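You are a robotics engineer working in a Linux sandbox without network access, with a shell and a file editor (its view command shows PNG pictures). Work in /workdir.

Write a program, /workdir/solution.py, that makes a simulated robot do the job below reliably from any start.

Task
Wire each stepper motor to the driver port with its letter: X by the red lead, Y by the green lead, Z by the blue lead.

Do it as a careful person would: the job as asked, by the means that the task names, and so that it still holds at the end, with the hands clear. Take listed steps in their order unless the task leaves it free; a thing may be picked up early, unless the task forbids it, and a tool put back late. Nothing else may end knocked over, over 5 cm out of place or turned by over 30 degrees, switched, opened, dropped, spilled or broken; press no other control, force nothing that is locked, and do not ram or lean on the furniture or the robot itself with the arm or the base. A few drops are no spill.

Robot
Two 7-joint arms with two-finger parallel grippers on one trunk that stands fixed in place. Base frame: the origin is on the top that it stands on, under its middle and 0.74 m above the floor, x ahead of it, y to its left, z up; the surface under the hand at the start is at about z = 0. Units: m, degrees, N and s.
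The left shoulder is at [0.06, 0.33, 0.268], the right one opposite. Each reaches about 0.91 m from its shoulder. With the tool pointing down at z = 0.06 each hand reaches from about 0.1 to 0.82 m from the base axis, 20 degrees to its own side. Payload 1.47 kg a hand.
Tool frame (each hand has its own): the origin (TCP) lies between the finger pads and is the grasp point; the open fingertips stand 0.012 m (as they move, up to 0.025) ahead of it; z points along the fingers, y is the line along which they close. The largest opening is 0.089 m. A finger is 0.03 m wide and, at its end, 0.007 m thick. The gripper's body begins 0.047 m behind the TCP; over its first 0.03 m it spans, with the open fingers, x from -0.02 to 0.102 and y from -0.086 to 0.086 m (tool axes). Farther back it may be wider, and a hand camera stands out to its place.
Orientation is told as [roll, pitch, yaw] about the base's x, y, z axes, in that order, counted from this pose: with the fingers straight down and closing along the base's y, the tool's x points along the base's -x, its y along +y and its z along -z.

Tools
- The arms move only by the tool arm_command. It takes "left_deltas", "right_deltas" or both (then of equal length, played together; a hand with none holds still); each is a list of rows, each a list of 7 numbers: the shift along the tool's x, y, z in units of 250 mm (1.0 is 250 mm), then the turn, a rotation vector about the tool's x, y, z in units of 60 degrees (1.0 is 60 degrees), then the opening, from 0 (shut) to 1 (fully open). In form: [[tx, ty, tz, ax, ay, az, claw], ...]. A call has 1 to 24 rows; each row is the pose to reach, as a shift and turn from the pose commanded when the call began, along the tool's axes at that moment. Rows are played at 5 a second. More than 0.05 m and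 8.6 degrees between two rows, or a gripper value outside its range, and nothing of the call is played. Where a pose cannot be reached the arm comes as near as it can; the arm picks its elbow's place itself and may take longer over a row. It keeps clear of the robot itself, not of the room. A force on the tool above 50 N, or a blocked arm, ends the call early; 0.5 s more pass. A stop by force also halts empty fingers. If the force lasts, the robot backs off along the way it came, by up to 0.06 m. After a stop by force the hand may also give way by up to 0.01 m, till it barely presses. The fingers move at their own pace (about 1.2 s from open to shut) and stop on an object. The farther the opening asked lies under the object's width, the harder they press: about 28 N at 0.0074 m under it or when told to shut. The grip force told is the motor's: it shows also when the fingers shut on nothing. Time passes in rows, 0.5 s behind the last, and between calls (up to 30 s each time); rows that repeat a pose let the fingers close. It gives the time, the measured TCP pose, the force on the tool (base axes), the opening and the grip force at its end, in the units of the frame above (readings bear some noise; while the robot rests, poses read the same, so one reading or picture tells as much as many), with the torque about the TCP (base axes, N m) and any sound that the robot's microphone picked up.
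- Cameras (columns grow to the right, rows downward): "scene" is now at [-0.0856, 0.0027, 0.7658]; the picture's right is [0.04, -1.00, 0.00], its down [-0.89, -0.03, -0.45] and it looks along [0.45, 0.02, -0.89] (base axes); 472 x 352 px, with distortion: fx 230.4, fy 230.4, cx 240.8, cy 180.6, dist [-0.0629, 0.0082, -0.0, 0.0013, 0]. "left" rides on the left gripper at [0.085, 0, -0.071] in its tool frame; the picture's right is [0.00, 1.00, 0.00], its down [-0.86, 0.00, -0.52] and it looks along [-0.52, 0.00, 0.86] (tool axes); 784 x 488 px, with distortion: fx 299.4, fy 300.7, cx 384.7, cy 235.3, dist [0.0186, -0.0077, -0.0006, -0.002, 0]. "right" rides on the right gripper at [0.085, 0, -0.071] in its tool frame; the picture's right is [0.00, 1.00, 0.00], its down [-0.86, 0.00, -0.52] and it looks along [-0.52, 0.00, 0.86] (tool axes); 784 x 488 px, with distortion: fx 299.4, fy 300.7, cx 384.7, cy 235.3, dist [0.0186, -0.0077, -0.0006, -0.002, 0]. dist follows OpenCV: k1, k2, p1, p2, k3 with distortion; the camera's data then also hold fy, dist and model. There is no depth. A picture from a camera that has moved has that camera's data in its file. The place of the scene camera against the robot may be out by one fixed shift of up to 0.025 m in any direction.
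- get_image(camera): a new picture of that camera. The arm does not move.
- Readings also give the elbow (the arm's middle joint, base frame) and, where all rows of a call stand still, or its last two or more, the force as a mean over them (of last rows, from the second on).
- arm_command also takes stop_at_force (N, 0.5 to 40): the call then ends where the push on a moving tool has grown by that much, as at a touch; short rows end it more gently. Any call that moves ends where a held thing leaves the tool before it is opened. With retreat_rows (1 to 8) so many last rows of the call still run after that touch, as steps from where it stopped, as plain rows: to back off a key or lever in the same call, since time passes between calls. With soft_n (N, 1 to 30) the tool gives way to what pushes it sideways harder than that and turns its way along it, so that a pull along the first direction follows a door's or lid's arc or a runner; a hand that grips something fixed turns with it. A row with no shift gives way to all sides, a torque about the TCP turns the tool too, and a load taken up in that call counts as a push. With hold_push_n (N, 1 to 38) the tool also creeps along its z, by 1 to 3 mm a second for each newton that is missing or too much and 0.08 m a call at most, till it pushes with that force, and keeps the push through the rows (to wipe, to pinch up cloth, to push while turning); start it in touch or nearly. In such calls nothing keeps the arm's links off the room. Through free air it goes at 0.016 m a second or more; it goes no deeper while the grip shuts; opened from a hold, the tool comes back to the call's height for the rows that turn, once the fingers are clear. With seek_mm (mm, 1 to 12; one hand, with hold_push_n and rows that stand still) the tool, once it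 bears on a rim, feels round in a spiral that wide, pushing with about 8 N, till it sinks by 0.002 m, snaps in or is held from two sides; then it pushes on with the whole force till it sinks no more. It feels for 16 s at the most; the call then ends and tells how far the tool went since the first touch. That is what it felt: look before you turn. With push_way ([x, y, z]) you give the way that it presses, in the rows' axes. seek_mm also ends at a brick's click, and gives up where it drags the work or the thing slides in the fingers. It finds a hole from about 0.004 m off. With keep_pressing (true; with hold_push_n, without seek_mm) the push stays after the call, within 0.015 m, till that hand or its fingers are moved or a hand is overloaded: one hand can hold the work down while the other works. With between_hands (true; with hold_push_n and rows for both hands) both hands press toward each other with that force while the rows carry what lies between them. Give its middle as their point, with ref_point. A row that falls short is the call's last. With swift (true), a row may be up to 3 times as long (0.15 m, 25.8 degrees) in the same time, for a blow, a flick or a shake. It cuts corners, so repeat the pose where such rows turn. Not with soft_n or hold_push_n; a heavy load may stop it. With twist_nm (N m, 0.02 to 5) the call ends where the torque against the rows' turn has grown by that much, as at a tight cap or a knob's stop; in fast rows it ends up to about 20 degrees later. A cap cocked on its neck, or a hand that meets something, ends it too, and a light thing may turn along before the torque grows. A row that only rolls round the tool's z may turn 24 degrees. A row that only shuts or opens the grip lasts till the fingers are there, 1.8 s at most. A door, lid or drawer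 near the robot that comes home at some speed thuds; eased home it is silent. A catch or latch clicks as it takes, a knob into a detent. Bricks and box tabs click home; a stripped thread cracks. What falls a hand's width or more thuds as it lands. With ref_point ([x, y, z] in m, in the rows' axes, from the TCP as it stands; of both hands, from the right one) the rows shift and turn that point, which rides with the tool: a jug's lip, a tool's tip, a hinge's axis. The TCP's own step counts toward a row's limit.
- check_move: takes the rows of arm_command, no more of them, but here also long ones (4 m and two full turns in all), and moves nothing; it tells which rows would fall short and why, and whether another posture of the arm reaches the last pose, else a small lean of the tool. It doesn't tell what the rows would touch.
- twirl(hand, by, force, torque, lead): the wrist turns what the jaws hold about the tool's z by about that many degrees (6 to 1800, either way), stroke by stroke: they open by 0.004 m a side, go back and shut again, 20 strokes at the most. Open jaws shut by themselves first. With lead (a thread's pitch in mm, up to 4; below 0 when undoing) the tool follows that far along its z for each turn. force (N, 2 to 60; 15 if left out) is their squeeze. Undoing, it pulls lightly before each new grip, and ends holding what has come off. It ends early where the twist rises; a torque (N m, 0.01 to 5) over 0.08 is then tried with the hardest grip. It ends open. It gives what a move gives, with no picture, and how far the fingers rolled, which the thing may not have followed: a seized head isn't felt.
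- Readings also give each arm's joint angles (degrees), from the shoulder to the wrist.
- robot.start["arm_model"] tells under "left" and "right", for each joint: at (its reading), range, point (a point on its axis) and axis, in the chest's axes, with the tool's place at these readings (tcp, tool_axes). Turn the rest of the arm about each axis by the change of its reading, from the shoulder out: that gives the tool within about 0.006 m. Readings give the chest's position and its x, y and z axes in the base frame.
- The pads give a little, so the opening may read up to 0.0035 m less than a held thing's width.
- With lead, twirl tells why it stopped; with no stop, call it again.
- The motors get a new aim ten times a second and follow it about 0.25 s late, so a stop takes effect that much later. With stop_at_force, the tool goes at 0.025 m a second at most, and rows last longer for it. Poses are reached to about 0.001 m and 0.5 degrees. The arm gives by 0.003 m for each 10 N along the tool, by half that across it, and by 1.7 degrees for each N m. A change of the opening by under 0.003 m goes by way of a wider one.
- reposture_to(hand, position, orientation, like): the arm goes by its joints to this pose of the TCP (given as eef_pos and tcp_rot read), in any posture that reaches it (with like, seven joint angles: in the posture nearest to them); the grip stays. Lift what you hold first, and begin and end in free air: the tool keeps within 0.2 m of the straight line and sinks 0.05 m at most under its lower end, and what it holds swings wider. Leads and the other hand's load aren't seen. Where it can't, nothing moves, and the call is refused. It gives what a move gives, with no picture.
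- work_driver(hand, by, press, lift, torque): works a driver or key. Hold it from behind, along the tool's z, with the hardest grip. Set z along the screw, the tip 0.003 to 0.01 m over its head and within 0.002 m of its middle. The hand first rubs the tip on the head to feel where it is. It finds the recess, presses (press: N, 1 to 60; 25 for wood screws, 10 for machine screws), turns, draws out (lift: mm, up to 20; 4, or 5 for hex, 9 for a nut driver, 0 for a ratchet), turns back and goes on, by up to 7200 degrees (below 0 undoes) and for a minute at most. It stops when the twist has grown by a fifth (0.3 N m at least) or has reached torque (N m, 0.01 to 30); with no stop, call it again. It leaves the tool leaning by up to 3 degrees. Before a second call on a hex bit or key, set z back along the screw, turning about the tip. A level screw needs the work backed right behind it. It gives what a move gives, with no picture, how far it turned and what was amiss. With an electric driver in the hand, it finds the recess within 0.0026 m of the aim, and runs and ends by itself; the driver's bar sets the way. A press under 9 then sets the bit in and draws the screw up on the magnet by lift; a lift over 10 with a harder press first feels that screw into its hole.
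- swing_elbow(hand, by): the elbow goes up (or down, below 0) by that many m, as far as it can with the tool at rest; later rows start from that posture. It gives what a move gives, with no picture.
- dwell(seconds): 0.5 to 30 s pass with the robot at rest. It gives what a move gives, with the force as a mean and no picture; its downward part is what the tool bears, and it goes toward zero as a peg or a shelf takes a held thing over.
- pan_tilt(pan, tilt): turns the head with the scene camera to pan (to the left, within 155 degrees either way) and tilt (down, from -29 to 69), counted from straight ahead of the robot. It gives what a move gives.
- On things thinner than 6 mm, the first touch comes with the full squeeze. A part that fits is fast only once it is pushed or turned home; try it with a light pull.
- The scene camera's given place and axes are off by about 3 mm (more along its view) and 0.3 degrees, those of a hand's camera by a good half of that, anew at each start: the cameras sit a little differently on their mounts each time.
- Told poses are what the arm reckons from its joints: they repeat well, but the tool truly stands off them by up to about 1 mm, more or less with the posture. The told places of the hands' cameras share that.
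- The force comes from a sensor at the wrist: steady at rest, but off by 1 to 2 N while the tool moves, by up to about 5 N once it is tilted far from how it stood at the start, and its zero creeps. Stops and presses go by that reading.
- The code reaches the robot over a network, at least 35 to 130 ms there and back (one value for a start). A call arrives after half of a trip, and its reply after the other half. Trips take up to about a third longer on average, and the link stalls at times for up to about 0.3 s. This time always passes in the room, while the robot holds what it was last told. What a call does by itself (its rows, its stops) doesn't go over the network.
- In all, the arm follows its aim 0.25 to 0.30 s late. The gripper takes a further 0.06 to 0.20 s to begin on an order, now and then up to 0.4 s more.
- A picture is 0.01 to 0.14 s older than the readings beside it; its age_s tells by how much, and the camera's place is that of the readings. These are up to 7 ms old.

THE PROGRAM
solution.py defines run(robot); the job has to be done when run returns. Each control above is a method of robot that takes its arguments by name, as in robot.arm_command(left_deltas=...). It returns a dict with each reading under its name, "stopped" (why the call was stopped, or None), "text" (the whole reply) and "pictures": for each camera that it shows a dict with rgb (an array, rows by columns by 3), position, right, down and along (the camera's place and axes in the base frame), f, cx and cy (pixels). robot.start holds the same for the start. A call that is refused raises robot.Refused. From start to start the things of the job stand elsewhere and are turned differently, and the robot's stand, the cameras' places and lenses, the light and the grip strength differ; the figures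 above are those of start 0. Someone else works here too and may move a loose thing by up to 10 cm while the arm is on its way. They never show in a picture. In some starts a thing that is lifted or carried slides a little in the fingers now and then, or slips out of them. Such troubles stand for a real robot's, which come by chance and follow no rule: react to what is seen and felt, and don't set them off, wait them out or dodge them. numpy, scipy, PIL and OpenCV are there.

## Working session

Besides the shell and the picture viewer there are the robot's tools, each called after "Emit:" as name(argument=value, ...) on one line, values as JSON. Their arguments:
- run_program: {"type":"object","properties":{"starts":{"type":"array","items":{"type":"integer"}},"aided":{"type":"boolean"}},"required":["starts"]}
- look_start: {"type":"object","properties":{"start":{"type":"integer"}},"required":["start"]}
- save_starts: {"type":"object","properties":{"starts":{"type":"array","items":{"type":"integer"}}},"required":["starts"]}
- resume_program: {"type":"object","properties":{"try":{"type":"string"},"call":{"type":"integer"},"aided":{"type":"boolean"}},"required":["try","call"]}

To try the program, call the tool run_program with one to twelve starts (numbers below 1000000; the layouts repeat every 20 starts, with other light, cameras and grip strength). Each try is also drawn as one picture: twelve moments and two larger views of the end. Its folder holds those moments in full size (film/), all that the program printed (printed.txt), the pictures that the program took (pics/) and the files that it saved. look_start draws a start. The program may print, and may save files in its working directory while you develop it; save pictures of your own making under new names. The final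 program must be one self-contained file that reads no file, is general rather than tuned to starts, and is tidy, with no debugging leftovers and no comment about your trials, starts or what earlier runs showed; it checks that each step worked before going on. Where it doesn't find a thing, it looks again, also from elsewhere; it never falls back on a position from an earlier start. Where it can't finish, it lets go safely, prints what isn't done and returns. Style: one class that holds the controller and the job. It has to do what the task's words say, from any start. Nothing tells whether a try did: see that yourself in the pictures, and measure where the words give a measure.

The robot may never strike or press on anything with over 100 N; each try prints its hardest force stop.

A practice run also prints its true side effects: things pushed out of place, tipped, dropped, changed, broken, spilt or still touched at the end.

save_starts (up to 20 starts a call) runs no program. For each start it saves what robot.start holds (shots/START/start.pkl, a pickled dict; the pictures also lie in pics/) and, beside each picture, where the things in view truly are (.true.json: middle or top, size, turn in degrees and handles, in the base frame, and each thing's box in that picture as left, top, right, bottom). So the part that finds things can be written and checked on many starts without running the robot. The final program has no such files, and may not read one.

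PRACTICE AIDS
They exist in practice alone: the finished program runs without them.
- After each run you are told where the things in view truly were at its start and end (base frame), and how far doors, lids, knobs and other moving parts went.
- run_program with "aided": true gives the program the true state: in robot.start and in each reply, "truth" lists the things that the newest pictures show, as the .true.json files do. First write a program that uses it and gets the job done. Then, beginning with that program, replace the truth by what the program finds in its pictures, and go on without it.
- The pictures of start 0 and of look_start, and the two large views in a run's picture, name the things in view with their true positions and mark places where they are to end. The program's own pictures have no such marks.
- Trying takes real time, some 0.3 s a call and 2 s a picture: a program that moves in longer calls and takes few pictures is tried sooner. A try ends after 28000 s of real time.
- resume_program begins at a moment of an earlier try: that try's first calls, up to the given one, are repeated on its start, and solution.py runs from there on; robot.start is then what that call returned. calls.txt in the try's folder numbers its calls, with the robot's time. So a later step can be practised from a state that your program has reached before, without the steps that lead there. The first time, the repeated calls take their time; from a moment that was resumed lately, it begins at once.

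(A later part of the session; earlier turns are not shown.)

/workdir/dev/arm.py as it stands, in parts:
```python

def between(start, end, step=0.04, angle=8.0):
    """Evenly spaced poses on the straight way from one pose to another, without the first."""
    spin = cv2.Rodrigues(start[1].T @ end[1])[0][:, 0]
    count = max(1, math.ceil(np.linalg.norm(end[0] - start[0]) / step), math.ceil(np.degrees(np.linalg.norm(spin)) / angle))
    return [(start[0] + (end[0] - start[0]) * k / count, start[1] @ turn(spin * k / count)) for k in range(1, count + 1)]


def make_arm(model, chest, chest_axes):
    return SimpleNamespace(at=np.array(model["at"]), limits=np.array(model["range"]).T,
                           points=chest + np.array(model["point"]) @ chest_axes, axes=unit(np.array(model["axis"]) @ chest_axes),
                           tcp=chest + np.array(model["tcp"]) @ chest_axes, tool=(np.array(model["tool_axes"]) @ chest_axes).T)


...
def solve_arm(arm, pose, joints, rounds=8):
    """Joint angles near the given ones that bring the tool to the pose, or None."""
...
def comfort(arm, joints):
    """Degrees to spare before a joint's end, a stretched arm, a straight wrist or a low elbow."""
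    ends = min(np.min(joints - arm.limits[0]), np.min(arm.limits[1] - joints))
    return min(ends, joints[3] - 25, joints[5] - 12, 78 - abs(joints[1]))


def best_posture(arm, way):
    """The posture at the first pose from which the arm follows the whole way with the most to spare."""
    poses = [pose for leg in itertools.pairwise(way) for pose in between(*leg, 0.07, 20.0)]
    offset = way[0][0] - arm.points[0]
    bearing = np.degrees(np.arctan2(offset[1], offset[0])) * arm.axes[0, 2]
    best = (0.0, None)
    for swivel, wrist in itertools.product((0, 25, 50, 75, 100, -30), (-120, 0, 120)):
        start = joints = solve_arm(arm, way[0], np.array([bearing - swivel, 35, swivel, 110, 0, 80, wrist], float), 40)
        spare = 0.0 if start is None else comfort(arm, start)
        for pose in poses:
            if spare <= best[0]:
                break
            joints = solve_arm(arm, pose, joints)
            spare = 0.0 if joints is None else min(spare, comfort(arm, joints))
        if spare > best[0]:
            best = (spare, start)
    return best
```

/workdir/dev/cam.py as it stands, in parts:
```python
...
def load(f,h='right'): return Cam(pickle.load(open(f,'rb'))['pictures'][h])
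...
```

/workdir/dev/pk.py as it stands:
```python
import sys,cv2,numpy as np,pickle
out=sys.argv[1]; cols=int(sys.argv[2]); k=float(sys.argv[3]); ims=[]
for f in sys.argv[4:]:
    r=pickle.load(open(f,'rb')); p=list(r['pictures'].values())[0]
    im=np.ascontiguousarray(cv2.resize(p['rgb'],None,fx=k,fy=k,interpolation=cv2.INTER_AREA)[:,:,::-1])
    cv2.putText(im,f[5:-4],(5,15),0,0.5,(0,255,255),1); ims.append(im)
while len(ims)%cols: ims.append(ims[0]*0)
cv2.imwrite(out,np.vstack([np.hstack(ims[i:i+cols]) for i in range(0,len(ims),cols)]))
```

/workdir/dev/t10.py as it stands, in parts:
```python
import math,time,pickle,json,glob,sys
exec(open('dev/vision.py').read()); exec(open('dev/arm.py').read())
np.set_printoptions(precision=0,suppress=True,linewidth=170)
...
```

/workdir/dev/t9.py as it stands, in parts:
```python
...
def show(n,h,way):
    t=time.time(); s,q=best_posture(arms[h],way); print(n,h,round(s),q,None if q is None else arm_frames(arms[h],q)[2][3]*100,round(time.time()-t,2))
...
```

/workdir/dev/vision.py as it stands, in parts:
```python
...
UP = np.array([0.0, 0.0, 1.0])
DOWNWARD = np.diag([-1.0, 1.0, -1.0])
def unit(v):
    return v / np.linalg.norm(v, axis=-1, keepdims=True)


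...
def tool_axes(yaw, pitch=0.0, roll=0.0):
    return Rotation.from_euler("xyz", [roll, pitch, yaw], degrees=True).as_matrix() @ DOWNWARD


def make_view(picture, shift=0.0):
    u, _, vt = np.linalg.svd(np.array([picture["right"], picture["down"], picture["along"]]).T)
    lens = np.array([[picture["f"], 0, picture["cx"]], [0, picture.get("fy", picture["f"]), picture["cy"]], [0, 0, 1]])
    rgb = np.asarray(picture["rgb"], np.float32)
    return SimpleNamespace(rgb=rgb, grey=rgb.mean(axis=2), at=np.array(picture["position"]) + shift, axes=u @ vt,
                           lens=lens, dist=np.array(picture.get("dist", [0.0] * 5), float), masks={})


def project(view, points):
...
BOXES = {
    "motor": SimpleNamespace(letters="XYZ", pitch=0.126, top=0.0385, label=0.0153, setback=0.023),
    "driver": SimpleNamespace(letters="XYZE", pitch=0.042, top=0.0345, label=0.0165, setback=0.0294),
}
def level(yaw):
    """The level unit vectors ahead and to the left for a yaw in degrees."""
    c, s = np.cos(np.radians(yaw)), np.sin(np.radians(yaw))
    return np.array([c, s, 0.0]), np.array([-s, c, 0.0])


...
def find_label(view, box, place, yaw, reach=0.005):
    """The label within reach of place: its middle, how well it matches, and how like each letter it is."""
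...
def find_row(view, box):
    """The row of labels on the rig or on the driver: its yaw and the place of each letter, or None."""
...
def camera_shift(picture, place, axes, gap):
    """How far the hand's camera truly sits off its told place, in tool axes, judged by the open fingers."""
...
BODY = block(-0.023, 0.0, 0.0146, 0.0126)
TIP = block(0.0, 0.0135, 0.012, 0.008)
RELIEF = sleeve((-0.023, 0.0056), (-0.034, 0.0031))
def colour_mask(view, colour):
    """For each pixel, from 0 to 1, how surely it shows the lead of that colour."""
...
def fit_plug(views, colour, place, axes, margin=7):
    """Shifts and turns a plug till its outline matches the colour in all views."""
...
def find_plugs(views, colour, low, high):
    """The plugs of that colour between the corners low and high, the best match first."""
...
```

```bash
cd /workdir; python3 - <<'E'
s=open('dev/arm.py').read()
i=s.index('def best_posture')
s=s[:i]+'''def follow(arm, joints, way, floor=0.0):
    """The least that the arm has to spare as it goes along the way from these joint angles."""
    spare = math.inf
    for pose in [way[0]] + [pose for leg in itertools.pairwise(way) for pose in between(*leg, 0.07, 20.0)]:
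        joints = solve_arm(arm, pose, joints)
        spare = 0.0 if joints is None else min(spare, comfort(arm, joints))
        if spare <= floor:
            break
    return spare


def best_posture(arm, way):
    """The most that the arm can have to spare along the way, and the joint angles to begin it with."""
    offset = way[0][0] - arm.points[0]
    bearing = np.degrees(np.arctan2(offset[1], offset[0])) * arm.axes[0, 2]
    best = (0.0, None)
    for swivel, wrist in itertools.product((0, 25, 50, 75, 100, -30), (-120, 0, 120)):
        joints = solve_arm(arm, way[0], np.array([bearing - swivel, 35, swivel, 110, 0, 80, wrist], float), 40)
        if joints is not None and (spare := follow(arm, joints, way, best[0])) > best[0]:
            best = (spare, joints)
    return best
'''
s=s.replace('''def between(start, end, step=0.04, angle=8.0):''','''def between(start, end, step=0.04, angle=8.0, least=1):''').replace("count = max(1, math","count = max(least, math")
open('dev/arm.py','w').write(s)
E
cat > dev/job.py <<'E'


HANDS = {"right": -1, "left": 1}
LEADS = {"X": "red", "Y": "green", "Z": "blue"}
CAMERA = np.array([0.085, 0.0, -0.071])
DESK = (np.array([0.05, -0.45, -0.005]), np.array([0.58, 0.52, 0.09]))
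AJAR, LOOSE = 0.36, 0.29


def other(hand):
    return "left" if hand == "right" else "right"


def placed(x, y, z, yaw, pitch):
    return np.array([x, y, z]), tool_axes(yaw, pitch)


def shifted(pose, by):
    return pose[0] + by, pose[1]


def compose(pose, local):
    return pose[0] + pose[1] @ local[0], pose[1] @ local[1]


def inverse(pose):
    return -pose[1].T @ pose[0], pose[1].T


def plug_axes(way, facing):
    """The axes of a plug that points along way and turns its broad face toward facing."""
    across = unit(np.cross(facing, way))
    return np.column_stack([way, across, np.cross(way, across)])


def grip_for(lean, depth):
    """A plug's pose in the tool frame when the fingers lean to its tip and their corner is depth past its axis."""
    c, s = np.cos(np.radians(lean)), np.sin(np.radians(lean))
    axes = plug_axes(np.array([-c, 0, s]), np.array([-s, 0, -c]))
    return np.array([-0.015, 0.0, 0.0252]) + axes @ [0.003, 0, depth], axes


DESK_GRIP, AIR_GRIP = grip_for(10, 0.0007), grip_for(25, 0.003)


def lattice(low, high, step=0.012):
    return np.array(list(itertools.product(*(np.linspace(a, b, 2 + int((b - a) / step)) for a, b in zip(low, high)))))


HAND_POINTS = np.vstack([lattice((-0.015, -0.026, 0.0), (0.015, 0.026, 0.0252)),
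                         lattice((-0.015, -0.04, -0.02), (0.015, 0.04, 0.0)),
                         lattice((-0.024, -0.06, -0.07), (0.024, 0.06, -0.035)),
                         lattice((-0.035, -0.05, -0.14), (0.035, 0.05, -0.08)),
                         lattice((0.075, -0.015, -0.095), (0.105, 0.015, -0.06))])


class Wiring:
    """Takes each lead by both plugs, one in each hand, and seats them in the ports with its letter."""

    def __init__(self, robot):
        self.robot, self.state = robot, robot.start
        chest = np.array(self.state["chest position"]), np.array(self.state["chest axes"])
        self.arms = {hand: make_arm(self.state["arm_model"][hand], *chest) for hand in HANDS}
        self.camera_shifts = {hand: camera_shift(self.state["pictures"][hand], *self.pose(hand), self.gap(hand))[0]
                              for hand in HANDS}
        self.openings = dict.fromkeys(HANDS, 1.0)
        self.grips = {}
        self.rows = {}
        self.seated = set()

    # Controller

    def pose(self, hand):
        roll, pitch, yaw = self.state[hand + "_tcp_rot"]
        return np.array(self.state[hand + "_eef_pos"]), tool_axes(yaw, pitch, roll)

    def gap(self, hand):
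        return self.state[hand + "_finger_gap"]

    def joints(self, hand):
        return np.array(self.state[hand + "_joint angles"])

    def deltas(self, ways):
        def row(hand, pose):
            shift, spin = compose(inverse(self.pose(hand)), pose)
            return [*(shift / 0.25).tolist(), *(Rotation.from_matrix(spin).as_rotvec(degrees=True) / 60).tolist(),
                    self.openings[hand]]

        return {hand + "_deltas": [row(hand, pose) for pose in way] for hand, way in ways.items()}

    def in_reach(self, ways):
        return "every row is in reach" in self.robot.check_move(**self.deltas(ways))["text"]

    def command(self, ways, **options):
        self.state = self.robot.arm_command(**self.deltas(ways), **options)
        self.check_grips()

    def check_grips(self):
        lost = [hand for hand in self.grips if self.gap(hand) < 0.003]
        for hand in lost:
            del self.grips[hand]
        if lost:
            raise RuntimeError("a plug slipped out of the fingers")

    def move(self, targets, step=0.035, **options):
        """Moves the hands together, each straight to its pose."""
        count = max(len(between(self.pose(hand), pose, step)) for hand, pose in targets.items())
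        ways = {hand: between(self.pose(hand), pose, step, least=count) for hand, pose in targets.items()}
        if not self.in_reach({hand: way[::-1][::1 + count // 24][::-1] for hand, way in ways.items()}):
            raise RuntimeError("a pose is out of reach")
        for first in range(0, count, 24):
            self.command({hand: way[first:first + 24] for hand, way in ways.items()}, **options)
            if self.state["stopped"] and options:
                return
            if self.state["stopped"]:
                raise RuntimeError("a move was stopped")

    def travel(self, hand, way):
        """Brings the hand to the way's first pose, in a posture that can follow the rest."""
        spare, joints = best_posture(self.arms[hand], way)
        direct = follow(self.arms[hand], self.joints(hand), [self.pose(hand)] + way)
        if joints is None or direct > min(spare - 5, 12) and direct > 0 and self.in_reach({hand: way}):
            return self.move({hand: way[0]})
        angles = Rotation.from_matrix(way[0][1] @ DOWNWARD).as_euler("xyz", degrees=True)
        self.state = self.robot.reposture_to(hand=hand, position=way[0][0].tolist(), orientation=angles.tolist(),
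                                             like=joints.tolist())
        self.check_grips()

    def set_fingers(self, hand, opening):
        self.openings[hand] = opening
        self.command({hand: [self.pose(hand)] * 2})

    def look(self, hand):
        picture = self.robot.get_image(camera=hand)["pictures"][hand]
        return make_view(picture, self.pose(hand)[1] @ self.camera_shifts[hand])

    # Stations of the hands

    @staticmethod
    def station(hand, name):
        side = HANDS[hand]
        x, y, z, yaw, pitch = {"lookout": (0.455, 0.15, 0.31, 15, 31), "aside": (0.38, 0.50, 0.38, 50, 10),
                               "high": (0.40, 0.20, 0.45, 50, 0), "hang": (0.40, 0.08, 0.48, 85, 80),
                               "catch": (0.40, 0.14, 0.25, 85, 65), "pair": (0.40, 0.09, 0.19, 45, 70)}[name]
        return placed(x, 0.07 + side * y, z, side * yaw, pitch)

    # Finding things

    def survey(self):
        """Looks down on the work with both hands and notes where the rows of ports are."""
        for hand in HANDS:
            self.travel(hand, [self.station(hand, "lookout")])
        views = [self.look(hand) for hand in HANDS]
        for kind, box in BOXES.items():
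            rows = [row for view in views if (row := find_row(view, box))]
            if not rows:
                raise RuntimeError(f"the {kind} labels are not in sight")
            self.rows[kind] = max(rows, key=lambda row: row.score)
        return views

    def seat(self, letter, kind):
        """The pose of a plug that is home in that port."""
        row = self.rows[kind]
        ahead = level(row.yaw)[0]
        return row.labels[letter] - BOXES[kind].setback * ahead + 0.002 * UP, plug_axes(-UP, ahead)

    def clearance(self, pose, seated):
        """How far a hand at that pose stays from the rig, the driver and the seated plugs."""
        blocks = [(self.rows["driver"], (-0.0215, 0.0), (0.034, 0.088, 0.034)),
                  (self.rows["motor"], (-0.0143, -0.027), (0.032, 0.19, 0.039))]
        blocks = [(row.middle, row.yaw, offset, half) for row, offset, half in blocks]
        blocks += [(label, self.rows["motor"].yaw, (-0.0143, -0.052), (0.021, 0.021, 0.072))
                   for label in self.rows["motor"].labels.values()]
        blocks += [(self.seat(*port)[0], self.rows[port[1]].yaw, (0.0, 0.0), (0.007, 0.008, 0.072)) for port in seated]
        points = pose[0] + HAND_POINTS @ pose[1].T
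        distances = []
        for middle, yaw, offset, half in blocks:
            local = np.column_stack([(points - middle) @ np.transpose(level(yaw)) - offset, points[:, 2]])
            distances.append(np.min(np.max(np.abs(local) - half, axis=1)))
        return min(distances)

    def nearest_plug(self, views, letter, place, reach):
        plugs = find_plugs(views, LEADS[letter], place - reach, place + reach)
        if not plugs:
            raise RuntimeError(f"the {LEADS[letter]} plug is not where it was expected")
        return min(plugs, key=lambda plug: np.linalg.norm(plug.place - place))

    # Taking a lead

    @staticmethod
    def desk_grasp(plug):
        way = unit(plug.axes[:, 0] * [1, 1, 0])
        middle = plug.place - 0.0115 * plug.axes[:, 0]
        middle[2] = max(middle[2], 0.0066)
        return compose((middle + 0.0115 * way, plug_axes(way, UP)), inverse(DESK_GRIP))

    def close_on(self, hand, plug):
        """Shuts the fingers and notes how the plug sits between them."""
        place, axes = compose(inverse(self.pose(hand)), (plug.place, plug.axes))
        self.set_fingers(hand, 0.0)
        if self.gap(hand) < 0.009:
            self.set_fingers(hand, AJAR)
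            raise RuntimeError("the fingers missed the plug")
        way = unit(axes[:, 0] * [1, 0, 1])
        middle = (place - 0.0115 * axes[:, 0]) * [1, 0, 1]
        self.grips[hand] = middle + 0.0115 * way, plug_axes(way, np.cross(way, [0, 1, 0]))

    def pick(self, letter, views):
        """Picks one plug of a loose lead off the desk and lifts the lead."""
        options = []
        for plug, hand in itertools.product(find_plugs(views, LEADS[letter], *DESK)[:2], HANDS):
            grasp = self.desk_grasp(plug)
            way = [shifted(grasp, 0.28 * UP), grasp, shifted(grasp, 0.3 * UP)]
            onward = best_posture(self.arms[hand], way + [self.station(hand, "high"), self.station(hand, "hang")])[0]
            spare = onward + 10 if onward > 6 else min(best_posture(self.arms[hand], way)[0], 10)
            if spare > 0 and (room := self.clearance(grasp, self.seated)) > 0.002:
                options.append((min(spare, 30) + 1000 * min(room, 0.015), hand, plug, way, onward > 6))
        if not options:
            raise RuntimeError(f"no {LEADS[letter]} plug lies free")
        _, hand, plug, way, onward = max(options, key=lambda option: option[0])
        self.travel(other(hand), [self.station(other(hand), "aside")])
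        self.openings[hand] = AJAR
        self.travel(hand, way + [self.station(hand, "high"), self.station(hand, "hang")] * onward)
        grasp = way[1]
        inward = np.sign(grasp[1][:, 1] @ ([0.45, 0.07, 0.0] - grasp[0]))
        views = []
        for across, back in ((0.09 * inward, 0.13), (-0.04 * inward, 0.13), (0.0, 0.05)):
            self.move({hand: shifted(grasp, grasp[1] @ [0, across, -back])})
            views.append(self.look(hand))
        plug = self.nearest_plug(views, letter, plug.place - 0.0115 * plug.axes[:, 0], 0.025)
        grasp = self.desk_grasp(plug)
        self.move({hand: shifted(grasp, 0.016 * UP)}, 0.015)
        self.move({hand: grasp}, 0.004, stop_at_force=6)
        self.close_on(hand, plug)
        self.move({hand: way[2]}, 0.025)
        self.travel(hand, [self.station(hand, name) for name in ("high", "hang", "pair")])

    def catch(self, letter, hand):
        """Takes the plug that hangs from the other hand."""
        holder = other(hand)
        self.move({holder: self.station(holder, "hang")}, 0.025)
        self.openings[hand] = AJAR
        station = self.station(hand, "catch")
        self.travel(hand, [shifted(station, [0, 0.1 * HANDS[hand], 0.06]), station, self.station(hand, "pair")])
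        self.state = self.robot.dwell(seconds=3)
        views = []
        for across in (0.07, -0.05):
            self.move({hand: shifted(station, [across, 0, 0])})
            views.append(self.look(hand))
        held = compose(self.pose(holder), self.grips[holder])
        plug = self.nearest_plug(views, letter, np.array([0.39, 0.07, 0.17]), np.array([0.13, 0.13, 0.08]))
        faces = [sign * plug.axes[:, k] for k in (1, 2) for sign in (1, -1)]
        facing = max(faces, key=lambda face: -face @ held[1][:, 2])
        grasp = compose((plug.place, plug_axes(plug.axes[:, 0], facing)), inverse(AIR_GRIP))
        self.move({hand: shifted(grasp, -0.05 * grasp[1][:, 2])}, 0.025)
        plug = fit_plug(views + [self.look(hand)], LEADS[letter], plug.place, plug.axes)
        if plug.misfit > 0.1:
            raise RuntimeError("the hanging plug did not keep still")
        grasp = compose((plug.place, plug_axes(plug.axes[:, 0], facing)), inverse(AIR_GRIP))
        self.move({hand: shifted(grasp, -0.03 * grasp[1][:, 2])}, 0.02)
        self.move({hand: grasp}, 0.01)
        self.close_on(hand, plug)
        self.move({hand: self.station(hand, "pair"), holder: self.station(holder, "pair")}, 0.025)

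    # Plugging in

    def way_in(self, hand, letter, kind):
        """The tool's poses before the driver, above the port and with the plug home."""
        home = compose(self.seat(letter, kind), inverse(self.grips[hand]))
        return [self.waiting(hand, home[0][1] + 0.02 * HANDS[hand], 25), shifted(home, 0.055 * UP), home]

    def waiting(self, hand, y, yaw):
        return placed(self.rows["driver"].middle[0] + 0.055, y, 0.15, yaw * HANDS[hand], 65)

    def plan(self, letter):
        """Which hand seats its plug first, and in which box."""
        options = []
        for hand, (kind, later) in itertools.product(HANDS, itertools.permutations(BOXES)):
            first, second = self.way_in(hand, letter, kind), self.way_in(other(hand), letter, later)
            room = min(self.clearance(first[-1], self.seated), self.clearance(second[-1], self.seated | {(letter, kind)}))
            spare = min(follow(self.arms[h], self.joints(h), [self.pose(h)] + way) for h, way in ((hand, first), (other(hand), second)))
            onward = (first[-1][0] - second[-1][0])[1] * HANDS[hand] > -0.03
            options.append((min(spare, 15) + 10 * onward + 3 * (kind == "motor") + 3000 * min(room, 0.002), hand, kind))
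        return max(options)[1:]

    def insert(self, letter, hand, kind):
        """Seats the hand's plug in the port with its letter and lets go."""
        before, above, home = self.way_in(hand, letter, kind)
        targets = {hand: before}
        if other(hand) in self.grips:
            targets[other(hand)] = self.waiting(other(hand), home[0][1] - 0.17 * HANDS[hand], 40)
        self.move(targets, 0.025)
        self.move({hand: above}, 0.02)
        row = self.rows[kind]
        label = find_label(self.look(hand), BOXES[kind], row.labels[letter], row.yaw, 0.008)
        if label.score < 0.7 or max(label.letters, key=label.letters.get) != letter:
            raise RuntimeError(f"the {kind}'s {letter} label is not where it was")
        row.labels[letter] = label.place
        home = self.way_in(hand, letter, kind)[-1]
        self.move({hand: shifted(home, 0.022 * UP)}, 0.015)
        self.move({hand: shifted(home, 0.016 * UP)}, 0.004)
        self.move({hand: shifted(home, -0.002 * UP)}, 0.002, stop_at_force=5)
        snapped = self.state.get("heard") == "snap"
        if not snapped:
            feel = {"seek_mm": 4} if (self.pose(hand)[0] - home[0])[2] > 0.008 else {}
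            self.command({hand: [self.pose(hand)] * 6}, hold_push_n=16, push_way=(-UP @ home[1]).tolist(), **feel)
            snapped = self.state.get("heard") == "snap"
        if not snapped:
            self.move({hand: above}, 0.01)
            raise RuntimeError("the plug did not snap home")
        self.seated.add((letter, kind))
        del self.grips[hand]
        self.set_fingers(hand, LOOSE)
        self.move({hand: shifted(self.pose(hand), -0.045 * self.pose(hand)[1][:, 2])}, 0.015)
        self.look(hand)
        self.move({hand: shifted(before, 0.03 * UP)}, 0.025)
        self.move({hand: placed(0.40, before[0][1] + 0.2 * HANDS[hand], 0.3, 45 * HANDS[hand], 35)})

    def wire(self, letter):
        self.pick(letter, self.survey())
        self.catch(letter, other(next(iter(self.grips))))
        hand, kind = self.plan(letter)
        self.insert(letter, hand, kind)
        self.insert(letter, other(hand), "motor" if kind == "driver" else "driver")

    def run(self):
        for letter in "ZYX":
            self.wire(letter)
        self.survey()


def run(robot):
    Wiring(robot).run()
E
cat > dev/debug.py <<'E'


import pickle, traceback, sys, time
np.set_printoptions(precision=1, suppress=True, linewidth=250)


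class Spy:
    def __init__(self, robot):
        self._r = robot; self.start = robot.start; self.Refused = robot.Refused
        self.f = open("log.txt", "w"); self.n = 0; self.calls = 0; self.job = None; self.t0 = time.process_time()

    def log(self, *a):
        print(*a, file=self.f, flush=True)

    def where(self):
        names = [f.name for f in traceback.extract_stack() if hasattr(Wiring, f.name) and f.name not in ("run", "command", "move", "look", "__init__", "wire", "step", "in_reach")]
        return ">".join(names)

    def __getattr__(self, name):
        def call(**k):
            self.calls += 1
            try:
                r = getattr(self._r, name)(**k)
            except Exception as e:
                self.log(self.calls, self.where(), name, "REFUSED", e); raise
            head = f"{self.calls} {self.where()}"
            if name == "check_move":
                if "every row" not in r["text"]:
                    self.log(head, "CHECK", r["text"][:260])
            elif name == "get_image":
                self.n += 1; j = self.job
                keep = dict(r, state={a: b for a, b in j.state.items() if a not in ("pictures", "arm_model")}, shift=j.camera_shifts, grips=dict(j.grips), rows={a: vars(b) for a, b in j.rows.items()})
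                pickle.dump(keep, open(f"{self.n:03d}_{self.where().split('>')[0]}_{k['camera'][0]}.pkl", "wb"))
                self.log(head, "PIC", self.n, k["camera"])
                for h in j.grips:
                    p, R = compose(j.pose(h), j.grips[h]); c = p - 0.0047 * R[:, 0]
                    T = [t for t in r.get("truth") or [] if t["name"].endswith("plug") and np.linalg.norm(t["centre"] - c) < 0.03]
                    for t in T:
                        self.log("     held", h, "true-believed(tool mm)", (t["centre"] - c) @ j.pose(h)[1] * 1000, "tilt", t["tilt"], "believed", round(np.degrees(np.arccos(abs(R[2, 0]))), 1))
            else:
                hands = [h for h in HANDS if h + "_deltas" in k or k.get("hand") == h]
                out = [f"{h[0]} {np.array(r[h + '_eef_pos']) * 1000} {np.int32(np.round(r[h + '_tcp_rot']))} F{np.array(r[h + '_ft_force'])} g{r[h + '_finger_gap'] * 1000:.1f} j{np.int32(r[h + '_joint angles'])}" for h in hands]
                opts = {a: b for a, b in k.items() if a in ("stop_at_force", "hold_push_n", "seek_mm", "soft_n")}
                self.log(head, "" if name == "arm_command" else name, " | ".join(out), opts or "", (r.get("stopped") or "")[:90], ("HEARD " + str(r["heard"])) if r.get("heard") else "", f"t{r['t']}")
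            return r
        return call


def watch(name, show):
    inner = globals()[name]

    def outer(*a, **k):
        r = inner(*a, **k)
        if sys._getframe(1).f_code.co_name not in ("find_plugs", "find_row"):
            SPY.log("    ", name, show(r, *a))
        return r
    globals()[name] = outer


def plug_text(p):
    return f"{p.place * 1000} a{p.axes[:, 0] * 100} w{p.axes[:, 1] * 100} m{p.misfit:.3f}"


watch("find_plugs", lambda r, *a: " | ".join(map(plug_text, r)))
watch("fit_plug", lambda r, *a: plug_text(r))
watch("find_row", lambda r, *a: r and f"{''.join(r.labels)} {r.middle * 1000} yaw {r.yaw:.1f} s{r.score:.2f}")
watch("find_label", lambda r, v, b, p, *a: f"{(r.place - p) * 1000} s{r.score:.2f} " + " ".join(f"{c}{s:.2f}" for c, s in r.letters.items()))


def run(robot):
    global SPY
    SPY = Spy(robot)
    SPY.job = job = Wiring(SPY)
    try:
        job.run()
    except Exception:
        SPY.log(traceback.format_exc()); print(traceback.format_exc()[-500:])
    SPY.log("cpu", time.process_time() - SPY.t0)
E
cat > dev/build.sh <<'E'
cd /workdir
if [ "$1" = final ]; then cat dev/vision.py dev/arm.py dev/job.py > solution.py; else cat dev/vision.py dev/arm.py dev/job.py dev/debug.py > solution.py; fi
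python3 -m py_compile solution.py
E
sh dev/build.sh; cat > dev/t11.py <<'E'
import pickle,time
from types import SimpleNamespace as N
exec(open('dev/vision.py').read()); exec(open('dev/arm.py').read()); exec(open('dev/job.py').read())
np.set_printoptions(precision=0,suppress=True,linewidth=170)
W=Wiring(N(start=pickle.load(open('shots/0/start.pkl','rb'))))
for h in HANDS:
    for names in (['lookout'],['aside'],['high','hang','pair'],['catch','pair']):
        print(h,names,best_posture(W.arms[h],[W.station(h,n) for n in names]))
    print(follow(W.arms[h],W.joints(h),[W.pose(h),W.station(h,'lookout'),W.station(h,'aside')]))
print(DESK_GRIP[0]*1000,AIR_GRIP[0]*1000,len(HAND_POINTS))
E
python3 dev/t11.py
```

```text
right ['lookout'] (np.float64(48.826006165607836), array([ -22.,   29.,   60.,   82.,    0.,  103., -126.]))
right ['aside'] (np.float64(41.7426867622805), array([  33.,  -28.,  -40.,  110.,  -10.,   99., -133.]))
right ['high', 'hang', 'pair'] (np.float64(43.94273946514999), array([ -44.,  -25.,   53.,   91.,   21.,  103., -119.]))
right ['catch', 'pair'] (np.float64(38.688066237147495), array([ -30.,  -14.,   37.,  142.,   78.,   78., -129.]))
28.613761687674184
left ['lookout'] (np.float64(43.548166851023836), array([ -54.,   34.,   83.,   90.,  -11.,  107., -131.]))
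left ['aside'] (np.float64(37.311473442045724), array([-119.,   41.,  114.,   95.,  -31.,  109., -136.]))
left ['high', 'hang', 'pair'] (np.float64(39.245712966881065), array([  54.,  -25.,  -30.,  100.,  -13.,  102., -106.]))
left ['catch', 'pair'] (np.float64(35.746506508527716), array([ -57.,  -12.,   39.,  139.,   62.,   95., -138.]))
28.354813334561385
[-18.   0.  25.] [-19.   0.  24.] 1034
```

Emit:
run_program(starts=[3], aided=true)

```text
start 3: the program ran to its end; ended at 10 s after 9 calls; force stops 0; side effects: none; picture: runs/012_start3/film.png
truly, at the start (base frame, m): red motor lead middle [0.256, -0.129, 0.003]; red plug middle [0.383, -0.1, 0.007], turned -108.0 degrees; red plug middle [0.367, -0.149, 0.007], turned -108.0 degrees; green motor lead middle [0.396, 0.091, 0.003]; green plug middle [0.456, -0.021, 0.007], turned -164.0 degrees; green plug middle [0.406, -0.036, 0.007], turned -164.0 degrees; blue motor lead middle [0.333, 0.349, 0.003]; blue plug middle [0.455, 0.313, 0.007], turned -118.0 degrees; blue plug middle [0.43, 0.267, 0.007], turned -118.0 degrees; stepper driver unit middle [0.297, 0.081, 0.017], turned 93.0 degrees; motor test rig middle [0.194, 0.076, 0.036], turned 87.0 degrees; dry box hood middle [0.235, -0.41, 0.1], turned 165.0 degrees
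truly, at the end (base frame, m): red motor lead middle [0.256, -0.129, 0.003]; red plug middle [0.383, -0.1, 0.007], turned -108.0 degrees; red plug middle [0.367, -0.149, 0.007], turned -108.0 degrees; green motor lead middle [0.396, 0.091, 0.003]; green plug middle [0.456, -0.021, 0.007], turned -164.0 degrees; green plug middle [0.406, -0.036, 0.007], turned -164.0 degrees; blue motor lead middle [0.333, 0.349, 0.003]; blue plug middle [0.455, 0.313, 0.007], turned -118.0 degrees; blue plug middle [0.43, 0.267, 0.007], turned -118.0 degrees; dry box hood middle [0.235, -0.41, 0.1], turned 165.0 degrees; stepper driver unit middle [0.297, 0.081, 0.017], turned 93.0 degrees; humidity gauge middle [0.42, -0.415, 0.01], turned 90.0 degrees; desiccant pod middle [0.415, -0.505, 0.009], turned 90.0 degrees; motor test rig middle [0.194, 0.076, 0.036], turned 87.0 degrees; dry box base middle [0.295, -0.655, 0.02], turned 90.0 degrees
~~~~^^
  File "solution.py", line 687, in run
    self.wire(letter)
    ~~~~~~~~~^^^^^^^^
  File "solution.py", line 679, in wire
    self.pick(letter, self.survey())
    ~~~~~~~~~^^^^^^^^^^^^^^^^^^^^^^^
  File "solution.py", line 582, in pick
    self.travel(hand, way + [self.station(hand, "high"), self.station(hand, "hang")] * onward)
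                            ~~~~~~~~~~~~~~~~~~~~~~~~~~~~~~~~~~~~~~~~~~~~~~~~~~~~~~~~~^~~~~~~~
TypeError: can't multiply sequence by non-int of type 'numpy.bool'
```

```bash
cd /workdir; cat runs/012_start3/log.txt | cut -c1-300 | head -30; sed -i 's/way, onward > 6))/way, bool(onward > 6)))/' dev/job.py; sh dev/build.sh
```

```text
3 survey>travel  r [454.7 -79.1 310.5] [  0  31 -14] F[-0.1  0.4  0.3] g88.8 j[  29   18   -8   80   20  106 -143]    t1.8
4 survey>travel reposture_to l [455.2 219.8 310.2] [ 0 31 15] F[0.6 0.1 0.2] g88.8 j[ -53   33   82   90  -10  107 -132]    t5.4
5 survey PIC 1 right
6 survey PIC 2 left
     find_row YZX [209.7 102.6  38.5] yaw -2.9 s0.97
     find_row YZX [211.   99.6  38.5] yaw -2.6 s0.95
     find_row XYZE [319.1  81.4  34.5] yaw 2.7 s0.95
     find_row XYZE [320.4  80.1  34.5] yaw 3.0 s0.95
     find_plugs [459.9 311.    4.3] a[ 90.1 -42.7  -7.2] w[42.  82.3 38.3] m0.027 | [435.2 264.2   5.8] a[ 88.8 -46.   -0.1] w[44.8 86.3 23.2] m0.033
9 pick>travel  r [ 378.5 -430.1  381.2] [  0  10 -50] F[0.1 0.1 0.1] g88.8 j[  10  -21  -24  110   -2   98 -141]    t9.9
Traceback (most recent call last):
  File "solution.py", line 767, in run
    job.run()
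    ~~~~~~~^^
  File "solution.py", line 687, in run
    self.wire(letter)
    ~~~~~~~~~^^^^^^^^
  File "solution.py", line 679, in wire
    self.pick(letter, self.survey())
    ~~~~~~~~~^^^^^^^^^^^^^^^^^^^^^^^
  File "solution.py", line 582, in pick
    self.travel(hand, way + [self.station(hand, "high"), self.station(hand, "hang")] * onward)
                            ~~~~~~~~~~~~~~~~~~~~~~~~~~~~~~~~~~~~~~~~~~~~~~~~~~~~~~~~~^~~~~~~~
TypeError: can't multiply sequence by non-int of type 'numpy.bool'

cpu 1.4965232960000001
```

Emit:
run_program(starts=[3], aided=true)

```text
start 3: the program ran to its end; ended at 103 s after 83 calls; force stops 0; side effects: mt blue a is still touched; picture: runs/013_start3/film.png
truly, at the start (base frame, m): red motor lead middle [0.256, -0.129, 0.003]; red plug middle [0.383, -0.1, 0.007], turned -108.0 degrees; red plug middle [0.367, -0.149, 0.007], turned -108.0 degrees; green motor lead middle [0.396, 0.091, 0.003]; green plug middle [0.456, -0.021, 0.007], turned -164.0 degrees; green plug middle [0.406, -0.036, 0.007], turned -164.0 degrees; blue motor lead middle [0.333, 0.349, 0.003]; blue plug middle [0.455, 0.313, 0.007], turned -118.0 degrees; blue plug middle [0.43, 0.267, 0.007], turned -118.0 degrees; stepper driver unit middle [0.297, 0.081, 0.017], turned 93.0 degrees; motor test rig middle [0.194, 0.076, 0.036], turned 87.0 degrees; dry box hood middle [0.235, -0.41, 0.1], turned 165.0 degrees
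truly, at the end (base frame, m): red motor lead middle [0.256, -0.129, 0.003]; red plug middle [0.383, -0.1, 0.007], turned -108.0 degrees; red plug middle [0.367, -0.149, 0.007], turned -108.0 degrees; green motor lead middle [0.396, 0.091, 0.003]; green plug middle [0.456, -0.021, 0.007], turned -164.0 degrees; green plug middle [0.406, -0.036, 0.007], turned -164.0 degrees; blue motor lead middle [0.216, 0.104, 0.18]; blue plug middle [0.296, 0.099, 0.094], turned -177.0 degrees; blue plug middle [0.188, 0.104, 0.046], turned -91.0 degrees; stepper driver unit middle [0.297, 0.081, 0.017], turned 93.0 degrees; motor test rig middle [0.194, 0.076, 0.036], turned 87.0 degrees
t call last):
  File "solution.py", line 767, in run
    job.run()
    ~~~~~~~^^
  File "solution.py", line 687, in run
    self.wire(letter)
    ~~~~~~~~~^^^^^^^^
  File "solution.py", line 683, in wire
    self.insert(letter, other(hand), "motor" if kind == "driver" else "driver")
    ~~~~~~~~~~~^^^^^^^^^^^^^^^^^^^^^^^^^^^^^^^^^^^^^^^^^^^^^^^^^^^^^^^^^^^^^^^^
  File "solution.py", line 669, in insert
    raise RuntimeError("the plug did not snap home")
RuntimeError: the plug did not snap home
```

```bash
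cd /workdir; cat runs/013_start3/log.txt | cut -c1-260 | head -95; ls runs/013_start3/*.pkl
```

```text
3 survey>travel  r [454.7 -79.1 310.5] [  0  31 -14] F[-0.1  0.4  0.3] g88.8 j[  29   18   -8   80   20  106 -143]    t1.8
4 survey>travel reposture_to l [455.4 219.8 309.8] [ 0 31 15] F[0.3 0.1 0. ] g88.8 j[ -53   33   82   90  -11  107 -131]    t5.4
5 survey PIC 1 right
6 survey PIC 2 left
     find_row YZX [209.7 102.6  38.5] yaw -2.9 s0.97
     find_row YZX [210.9  99.6  38.5] yaw -2.7 s0.95
     find_row XYZE [319.1  81.4  34.5] yaw 2.7 s0.95
     find_row XYZE [320.4  80.1  34.5] yaw 2.9 s0.95
     find_plugs [435.3 263.8   6.3] a[ 88.2 -47.1   1.6] w[45.5 86.  23.2] m0.034 | [459.9 310.1   5.5] a[ 88.7 -46.1  -0.8] w[-45.6 -87.4 -16.7] m0.034
9 pick>travel  r [ 377.8 -430.5  380.8] [  0  10 -50] F[ 0.  -0.3  0.5] g88.8 j[  10  -21  -24  110   -2   98 -141]    t9.8
10 pick>travel reposture_to l [415.9 274.3 308.1] [  0 -10 -28] F[ 0.2  0.1 -0.2] g88.8 j[-64 -54  46 131  44  87 120]    t15.6
12 pick  l [353.1 206.1 155.3] [  0 -10 -28] F[ 0.5  0.2 -0.3] g31.8 j[-45 -70  61 156  64  76 125]    t17.4
13 pick PIC 3 left
15 pick  l [415.1 320.1 156.2] [  0 -10 -28] F[ 0.  -0.3  0.2] g31.8 j[-71 -54  63 149  60  68 106]    t18.9
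16 pick PIC 4 left
18 pick  l [408.  277.6  77. ] [  0 -10 -28] F[0.2 0.  0. ] g31.8 j[-69 -53  80 153  75  58 107]    t20.3
19 pick PIC 5 left
     find_plugs [435.7 264.7   4.4] a[ 87.6 -47.8  -6.3] w[47.6 87.8 -5.2] m0.040
21 pick  l [416.4 275.8  44.8] [  0 -10 -29] F[ 0.1  0.1 -0.2] g31.8 j[-75 -51  90 152  81  53 102]    t22.0
23 pick  l [416.4 275.5  27.6] [  0 -10 -29] F[0.2 0.2 0.1] g31.8 j[-78 -51  94 151  84  52 101] {'stop_at_force': 6}   t23.7
24 pick>close_on>set_fingers  l [416.4 275.5  27.5] [  0 -10 -29] F[ 0.2  0.1 -0.2] g15.2 j[-78 -51  94 151  84  52 101]    t25.3
26 pick  l [414.8 275.1 328.7] [  0 -10 -28] F[0.  0.  0.1] g15.2 j[-65 -54  44 128  43  90 120]    t28.5
27 pick>travel reposture_to l [400.  270.5 450. ] [ 0  0 50] F[ 0.2  0.1 -0.6] g15.2 j[  50  -25  -28  100  -11  101 -107]    t33.8
29 catch  l [400.9 149.7 480.8] [ 1 80 86] F[0.4 0.1 0. ] g15.2 j[ 51 -35 -45 128  57  77 -98]    t36.6
32 catch>travel  r [ 401.1 -170.4  308.7] [  0  65 -85] F[0.  0.5 0.8] g31.4 j[  16  -18  -23  138   56   82 -120]    t39.4
33 catch dwell     t43.0
35 catch  r [469.4 -70.2 249.4] [  0  65 -85] F[-0.3  0.2  1.1] g31.4 j[  23    1  -16  129   72   72 -127]    t44.4
36 catch PIC 6 right
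     held left true-believed(tool mm) [ 0.9  0.1 -2.4] tilt 1 believed 3.5
38 catch  r [349.5 -69.9 250.3] [  0  65 -86] F[0.  0.4 1.2] g31.4 j[  27  -22  -14  152   71   63 -124]    t46.0
39 catch PIC 7 right
     held left true-believed(tool mm) [ 1.1  0.1 -2.5] tilt 1 believed 3.5
     find_plugs [348.6  84.4 164.5] a[ -8.8  18.3 -97.9] w[-47.   85.9  20.2] m0.093
41 catch  r [381.1  25.7 200.3] [  3  77 -58] F[0.4 0.2 0.8] g31.4 j[  31   17  -13  123   76   88 -142]    t47.9
42 catch PIC 8 right
     held left true-believed(tool mm) [ 0.9  0.1 -2.4] tilt 1 believed 3.5
     fit_plug [348.9  84.1 163.7] a[ -7.9  14.2 -98.7] w[-47.2  86.6  16.2] m0.098
44 catch  r [371.   42.5 196.3] [ -1  74 -62] F[0.6 0.2 1. ] g31.4 j[  33   16  -11  124   77   84 -141]    t49.1
46 catch  r [357.4  68.7 188.6] [  1  74 -61] F[0.2 0.4 1. ] g31.4 j[  35   16   -9  125   80   81 -141]    t50.5
47 catch>close_on>set_fingers  r [357.4  68.6 188.5] [  1  74 -61] F[0.4 0.4 1. ] g13.3 j[  35   16   -9  125   80   81 -141]    t52.1
49 catch  r [400.9 -20.2 190.3] [  0  70 -45] F[ 0.3 -0.2  0.4] g12.9 j[  27   26  -14  107   58  100 -142] | l [400.2 161.3 189.6] [ 0 70 45] F[ 1.  -0.2 -0.6] g14.8 j[ 126  -39 -118  114   21   88 -128]    t55.1
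51 insert  r [374.7 -66.1 149.8] [  0  65 -40] F[0.2 0.3 0.6] g12.9 j[  27   24  -15  113   50   96 -150] | l [375.5 122.6 150.7] [ 1 65 26] F[0.8 0.1 0.1] g15.2 j[ 141  -46 -120  107    9   91 -129]    t57.2
53 insert  l [207.9 103.6 119.2] [-2 77 -5] F[ 1.2  0.7 -0.3] g15.2 j[ 153  -52 -119  122    2   93 -133]    t59.7
54 insert PIC 9 left
     held left true-believed(tool mm) [ 1.3  0.4 -2.1] tilt 4 believed 0.4
     held right true-believed(tool mm) [ 0.6  0.7 -3.3] tilt 1 believed 0.1
     find_label [ 1.5 -0.4  0. ] s0.94 X0.49 Y0.56 Z0.65
56 insert  l [209.6 102.4  85.4] [ 1 77 -2] F[1.  0.2 0.2] g15.2 j[ 156  -56 -123  120    0   91 -134]    t61.0
58 insert  l [210.7 101.9  80.9] [ 1 77 -2] F[ 1.1 -0.3 -0.4] g15.2 j[ 156  -57 -123  120    0   90 -134]    t62.0
60 insert  l [210.1 101.7  75.4] [ 1 77 -2] F[ 0.7 -0.2  0.3] g15.2 j[ 156  -58 -124  120   -1   90 -134] {'stop_at_force': 5} stopped in row 5 (left hand): the force on the tool changed by as much as was asked; the c  t63.7
61 insert  l [206.7 102.5  64.4] [ 0 74 -3] F[-1.7 -2.8 -2.1] g14.8 j[ 156  -57 -123  121   -3   87 -133] {'hold_push_n': 16, 'seek_mm': 4} stopped in row 6 (left hand): it sank and bears again, or is held from two sides; the comm HEARD snap t68.1
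62 insert>set_fingers  l [206.6 102.5  64.4] [ 0 74 -3] F[ 0.8 -0.1 -0.3] g25.9 j[ 155  -57 -123  121   -3   87 -133]    t69.9
64 insert  l [249.2 100.   77.2] [ 0 74 -3] F[ 1.5  0.  -0.2] g25.9 j[ 157  -58 -123  113   -3   94 -133]    t71.2
65 insert PIC 10 left
     held right true-believed(tool mm) [ 0.5  0.5 -3.2] tilt 1 believed 0.1
67 insert  l [376.9 122.7 179.3] [ 0 65 25] F[0.9 0.3 0. ] g25.9 j[ 140  -45 -118  106   10   94 -127]    t73.3
69 insert  l [399.9 322.2 300.1] [ 0 35 45] F[ 1.  -0.1 -0.5] g25.9 j[  92   11 -110  109   24  107 -156]    t75.5
71 insert  r [375.9  80.2 149.9] [  0  65 -26] F[0.5 0.4 0.1] g12.9 j[  35   41   -6   86   52  100 -140]    t77.5
73 insert  r [303.   99.3 119.3] [ 0 65  4] F[ 0.7  0.3 -0.3] g12.9 j[  42   52    0   70   37  111 -146]    t80.0
74 insert PIC 11 right
     held right true-believed(tool mm) [ 0.3  0.2 -2.7] tilt 1 believed 0.2
     find_label [-1.  2.  0.] s0.87 X0.55 Y0.61 Z0.70 E0.46
76 insert  r [302.3 102.1  86. ] [ 0 65  3] F[ 0.6  0.  -0.2] g12.9 j[  42   56    0   68   36  108 -146]    t81.3
78 insert  r [302.  101.5  79.8] [-1 65  2] F[0.9 0.3 0.1] g12.9 j[  43   56   -1   69   38  108 -147]    t82.4
80 insert  r [302.2 102.5  73.3] [ 1 65  3] F[0.7 0.1 1.4] g13.3 j[  42   57   -1   69   38  107 -148] {'stop_at_force': 5} stopped in row 6 (right hand): the force on the tool changed by as much as was asked; the   t84.2
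81 insert  r [301.1 105.8  72.1] [ 0 66  3] F[-3.5 -2.5  8.1] g13.3 j[  41   59    2   66   35  108 -146] {'hold_push_n': 16, 'seek_mm': 4}   t101.4
83 insert  r [305.4  99.7 115. ] [ 1 64  4] F[ 0.3  0.1 -0.2] g13.3 j[  40   53    2   70   35  109 -145]    t103.0
Traceback (most recent call last):
  File "solution.py", line 767, in run
    job.run()
    ~~~~~~~^^
  File "solution.py", line 687, in run
    self.wire(letter)
    ~~~~~~~~~^^^^^^^^
  File "solution.py", line 683, in wire
    self.insert(letter, other(hand), "motor" if kind == "driver" else "driver")
    ~~~~~~~~~~~^^^^^^^^^^^^^^^^^^^^^^^^^^^^^^^^^^^^^^^^^^^^^^^^^^^^^^^^^^^^^^^^
  File "solution.py", line 669, in insert
    raise RuntimeError("the plug did not snap home")
RuntimeError: the plug did not snap home

cpu 2.743866565
runs/013_start3/001_survey_r.pkl
runs/013_start3/002_survey_l.pkl
runs/013_start3/003_pick_l.pkl
runs/013_start3/004_pick_l.pkl
runs/013_start3/005_pick_l.pkl
runs/013_start3/006_catch_r.pkl
runs/013_start3/007_catch_r.pkl
runs/013_start3/008_catch_r.pkl
runs/013_start3/009_insert_l.pkl
runs/013_start3/010_insert_l.pkl
runs/013_start3/011_insert_r.pkl
```

View /workdir/runs/013_start3/film.png

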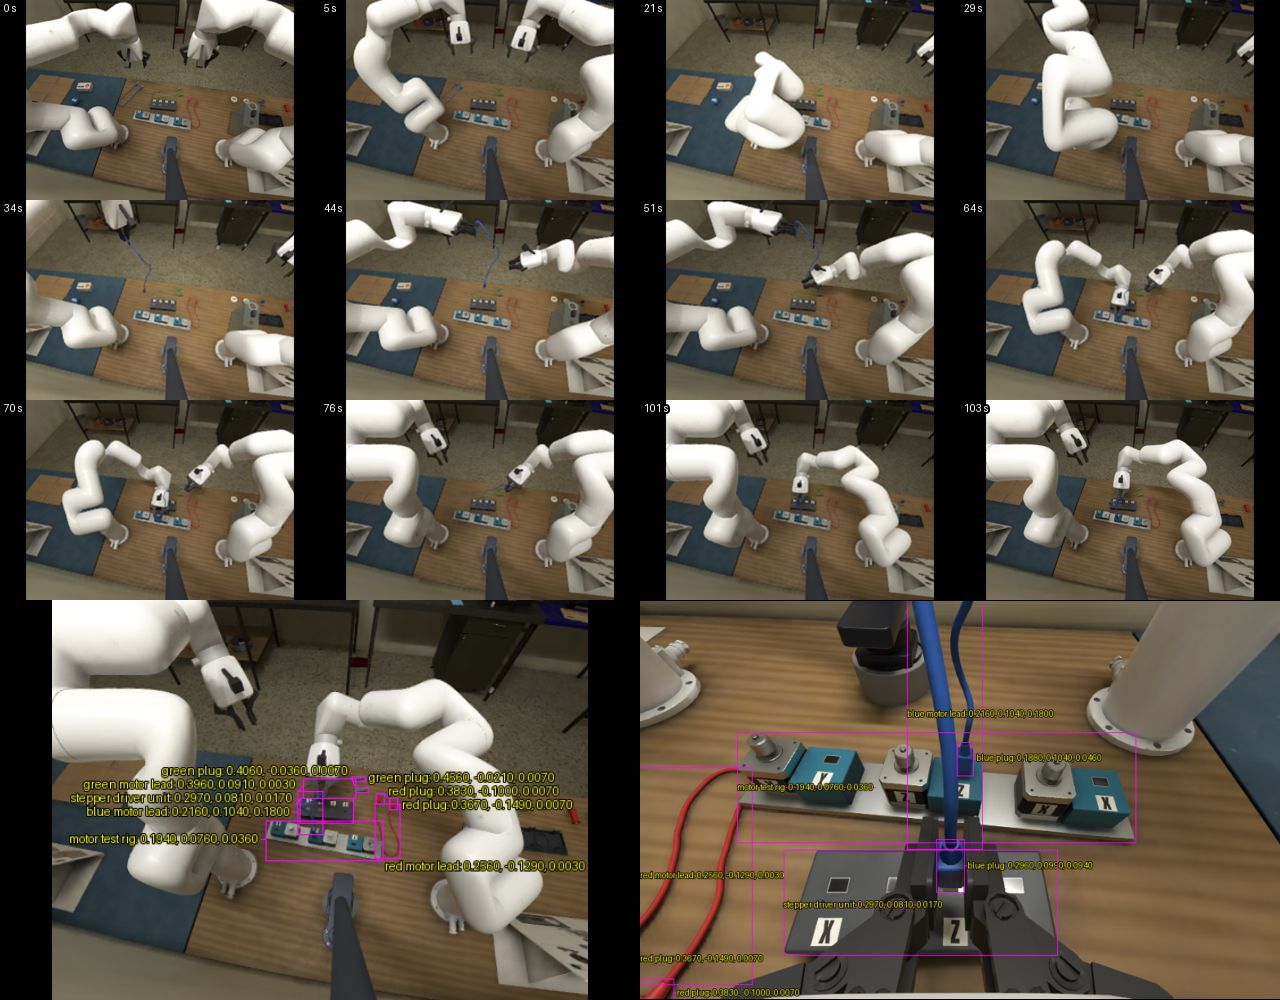

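```bash
cd /workdir; cat > dev/lib.py <<'E'
import pickle,glob,sys,time,json,re
exec(open('dev/vision.py').read()); exec(open('dev/arm.py').read()); exec(open('dev/job.py').read())
np.set_printoptions(precision=1,suppress=True,linewidth=200)
def load(run,n):
    r=pickle.load(open(glob.glob(f'runs/{run}/{n:03d}_*.pkl')[0],'rb'))
    h,p=list(r['pictures'].items())[0]; s=r['state']
    r['poses']={k:(np.array(s[k+'_eef_pos']),tool_axes(*s[k+'_tcp_rot'][::-1])) for k in HANDS}
    v=make_view(p,r['poses'][h][1]@r['shift'][h]); v.r=r; v.hand=h
    return v
def crop(v,place,axes=None,half=45,k=4,mask=None,parts=None):
    c=project(v,place-(0 if axes is None else 0.011*axes[:,0]))
    M=np.array([[k,0,k*(half-c[0])],[0,k,k*(half-c[1])]])
    src=v.rgb[:,:,::-1] if mask is None else np.dstack([colour_mask(v,mask)*255]*3)
    im=np.ascontiguousarray(np.uint8(np.clip(cv2.warpAffine(np.ascontiguousarray(src),M,(2*half*k,)*2,flags=cv2.INTER_CUBIC),0,255)))
    if axes is not None:
        for part in parts or (BODY,TIP,RELIEF):
            q=(project(v,place+part@axes.T)-c+half)*k
            cv2.polylines(im,[np.int32(cv2.convexHull(q.astype(np.float32))*8)],True,(0,255,255),1,cv2.LINE_AA,3)
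    return im
def sheet(ims,cols,out='view/a.png'):
    ims=list(ims)
    while len(ims)%cols: ims.append(ims[0]*0)
    cv2.imwrite(out,np.vstack([np.hstack(ims[i:i+cols]) for i in range(0,len(ims),cols)]))
def tplugs(v,colour): return [t for t in v.r.get('truth') or [] if t['name']==colour+' plug']
E
cat > dev/t12.py <<'E'
exec(open('dev/lib.py').read())
V=[load('013_start3',n) for n in (6,7,8)]
for v in V: print([(t['centre'],t['yaw'],t['tilt']) for t in tplugs(v,'blue')])
p=find_plugs(V,'blue',np.array([.3,0,.1]),np.array([.4,.2,.25]))[0]; print(p.place*1000,p.axes*100,p.misfit)
sheet([crop(v,p.place,p.axes) for v in V]+[crop(v,p.place,p.axes,mask='blue') for v in V],3)
E
python3 dev/t12.py; python3 dev/pk.py view/b.png 2 0.8 runs/013_start3/00[6789]*.pkl runs/013_start3/01*.pkl
```

```text
[([0.352, 0.082, 0.17], 115.0, 8), ([0.399, 0.129, 0.464], -5.0, 1)]
[([0.352, 0.082, 0.17], 115.0, 8), ([0.399, 0.129, 0.464], -5.0, 1)]
[([0.352, 0.082, 0.17], 115.0, 8), ([0.399, 0.129, 0.464], -5.0, 1)]
[348.8  84.5 163.4] [[ -8.6  46.9 -87.9]
 [ 16.5 -86.4 -47.6]
 [-98.3 -18.5  -0.3]] 0.08060651344673923
```

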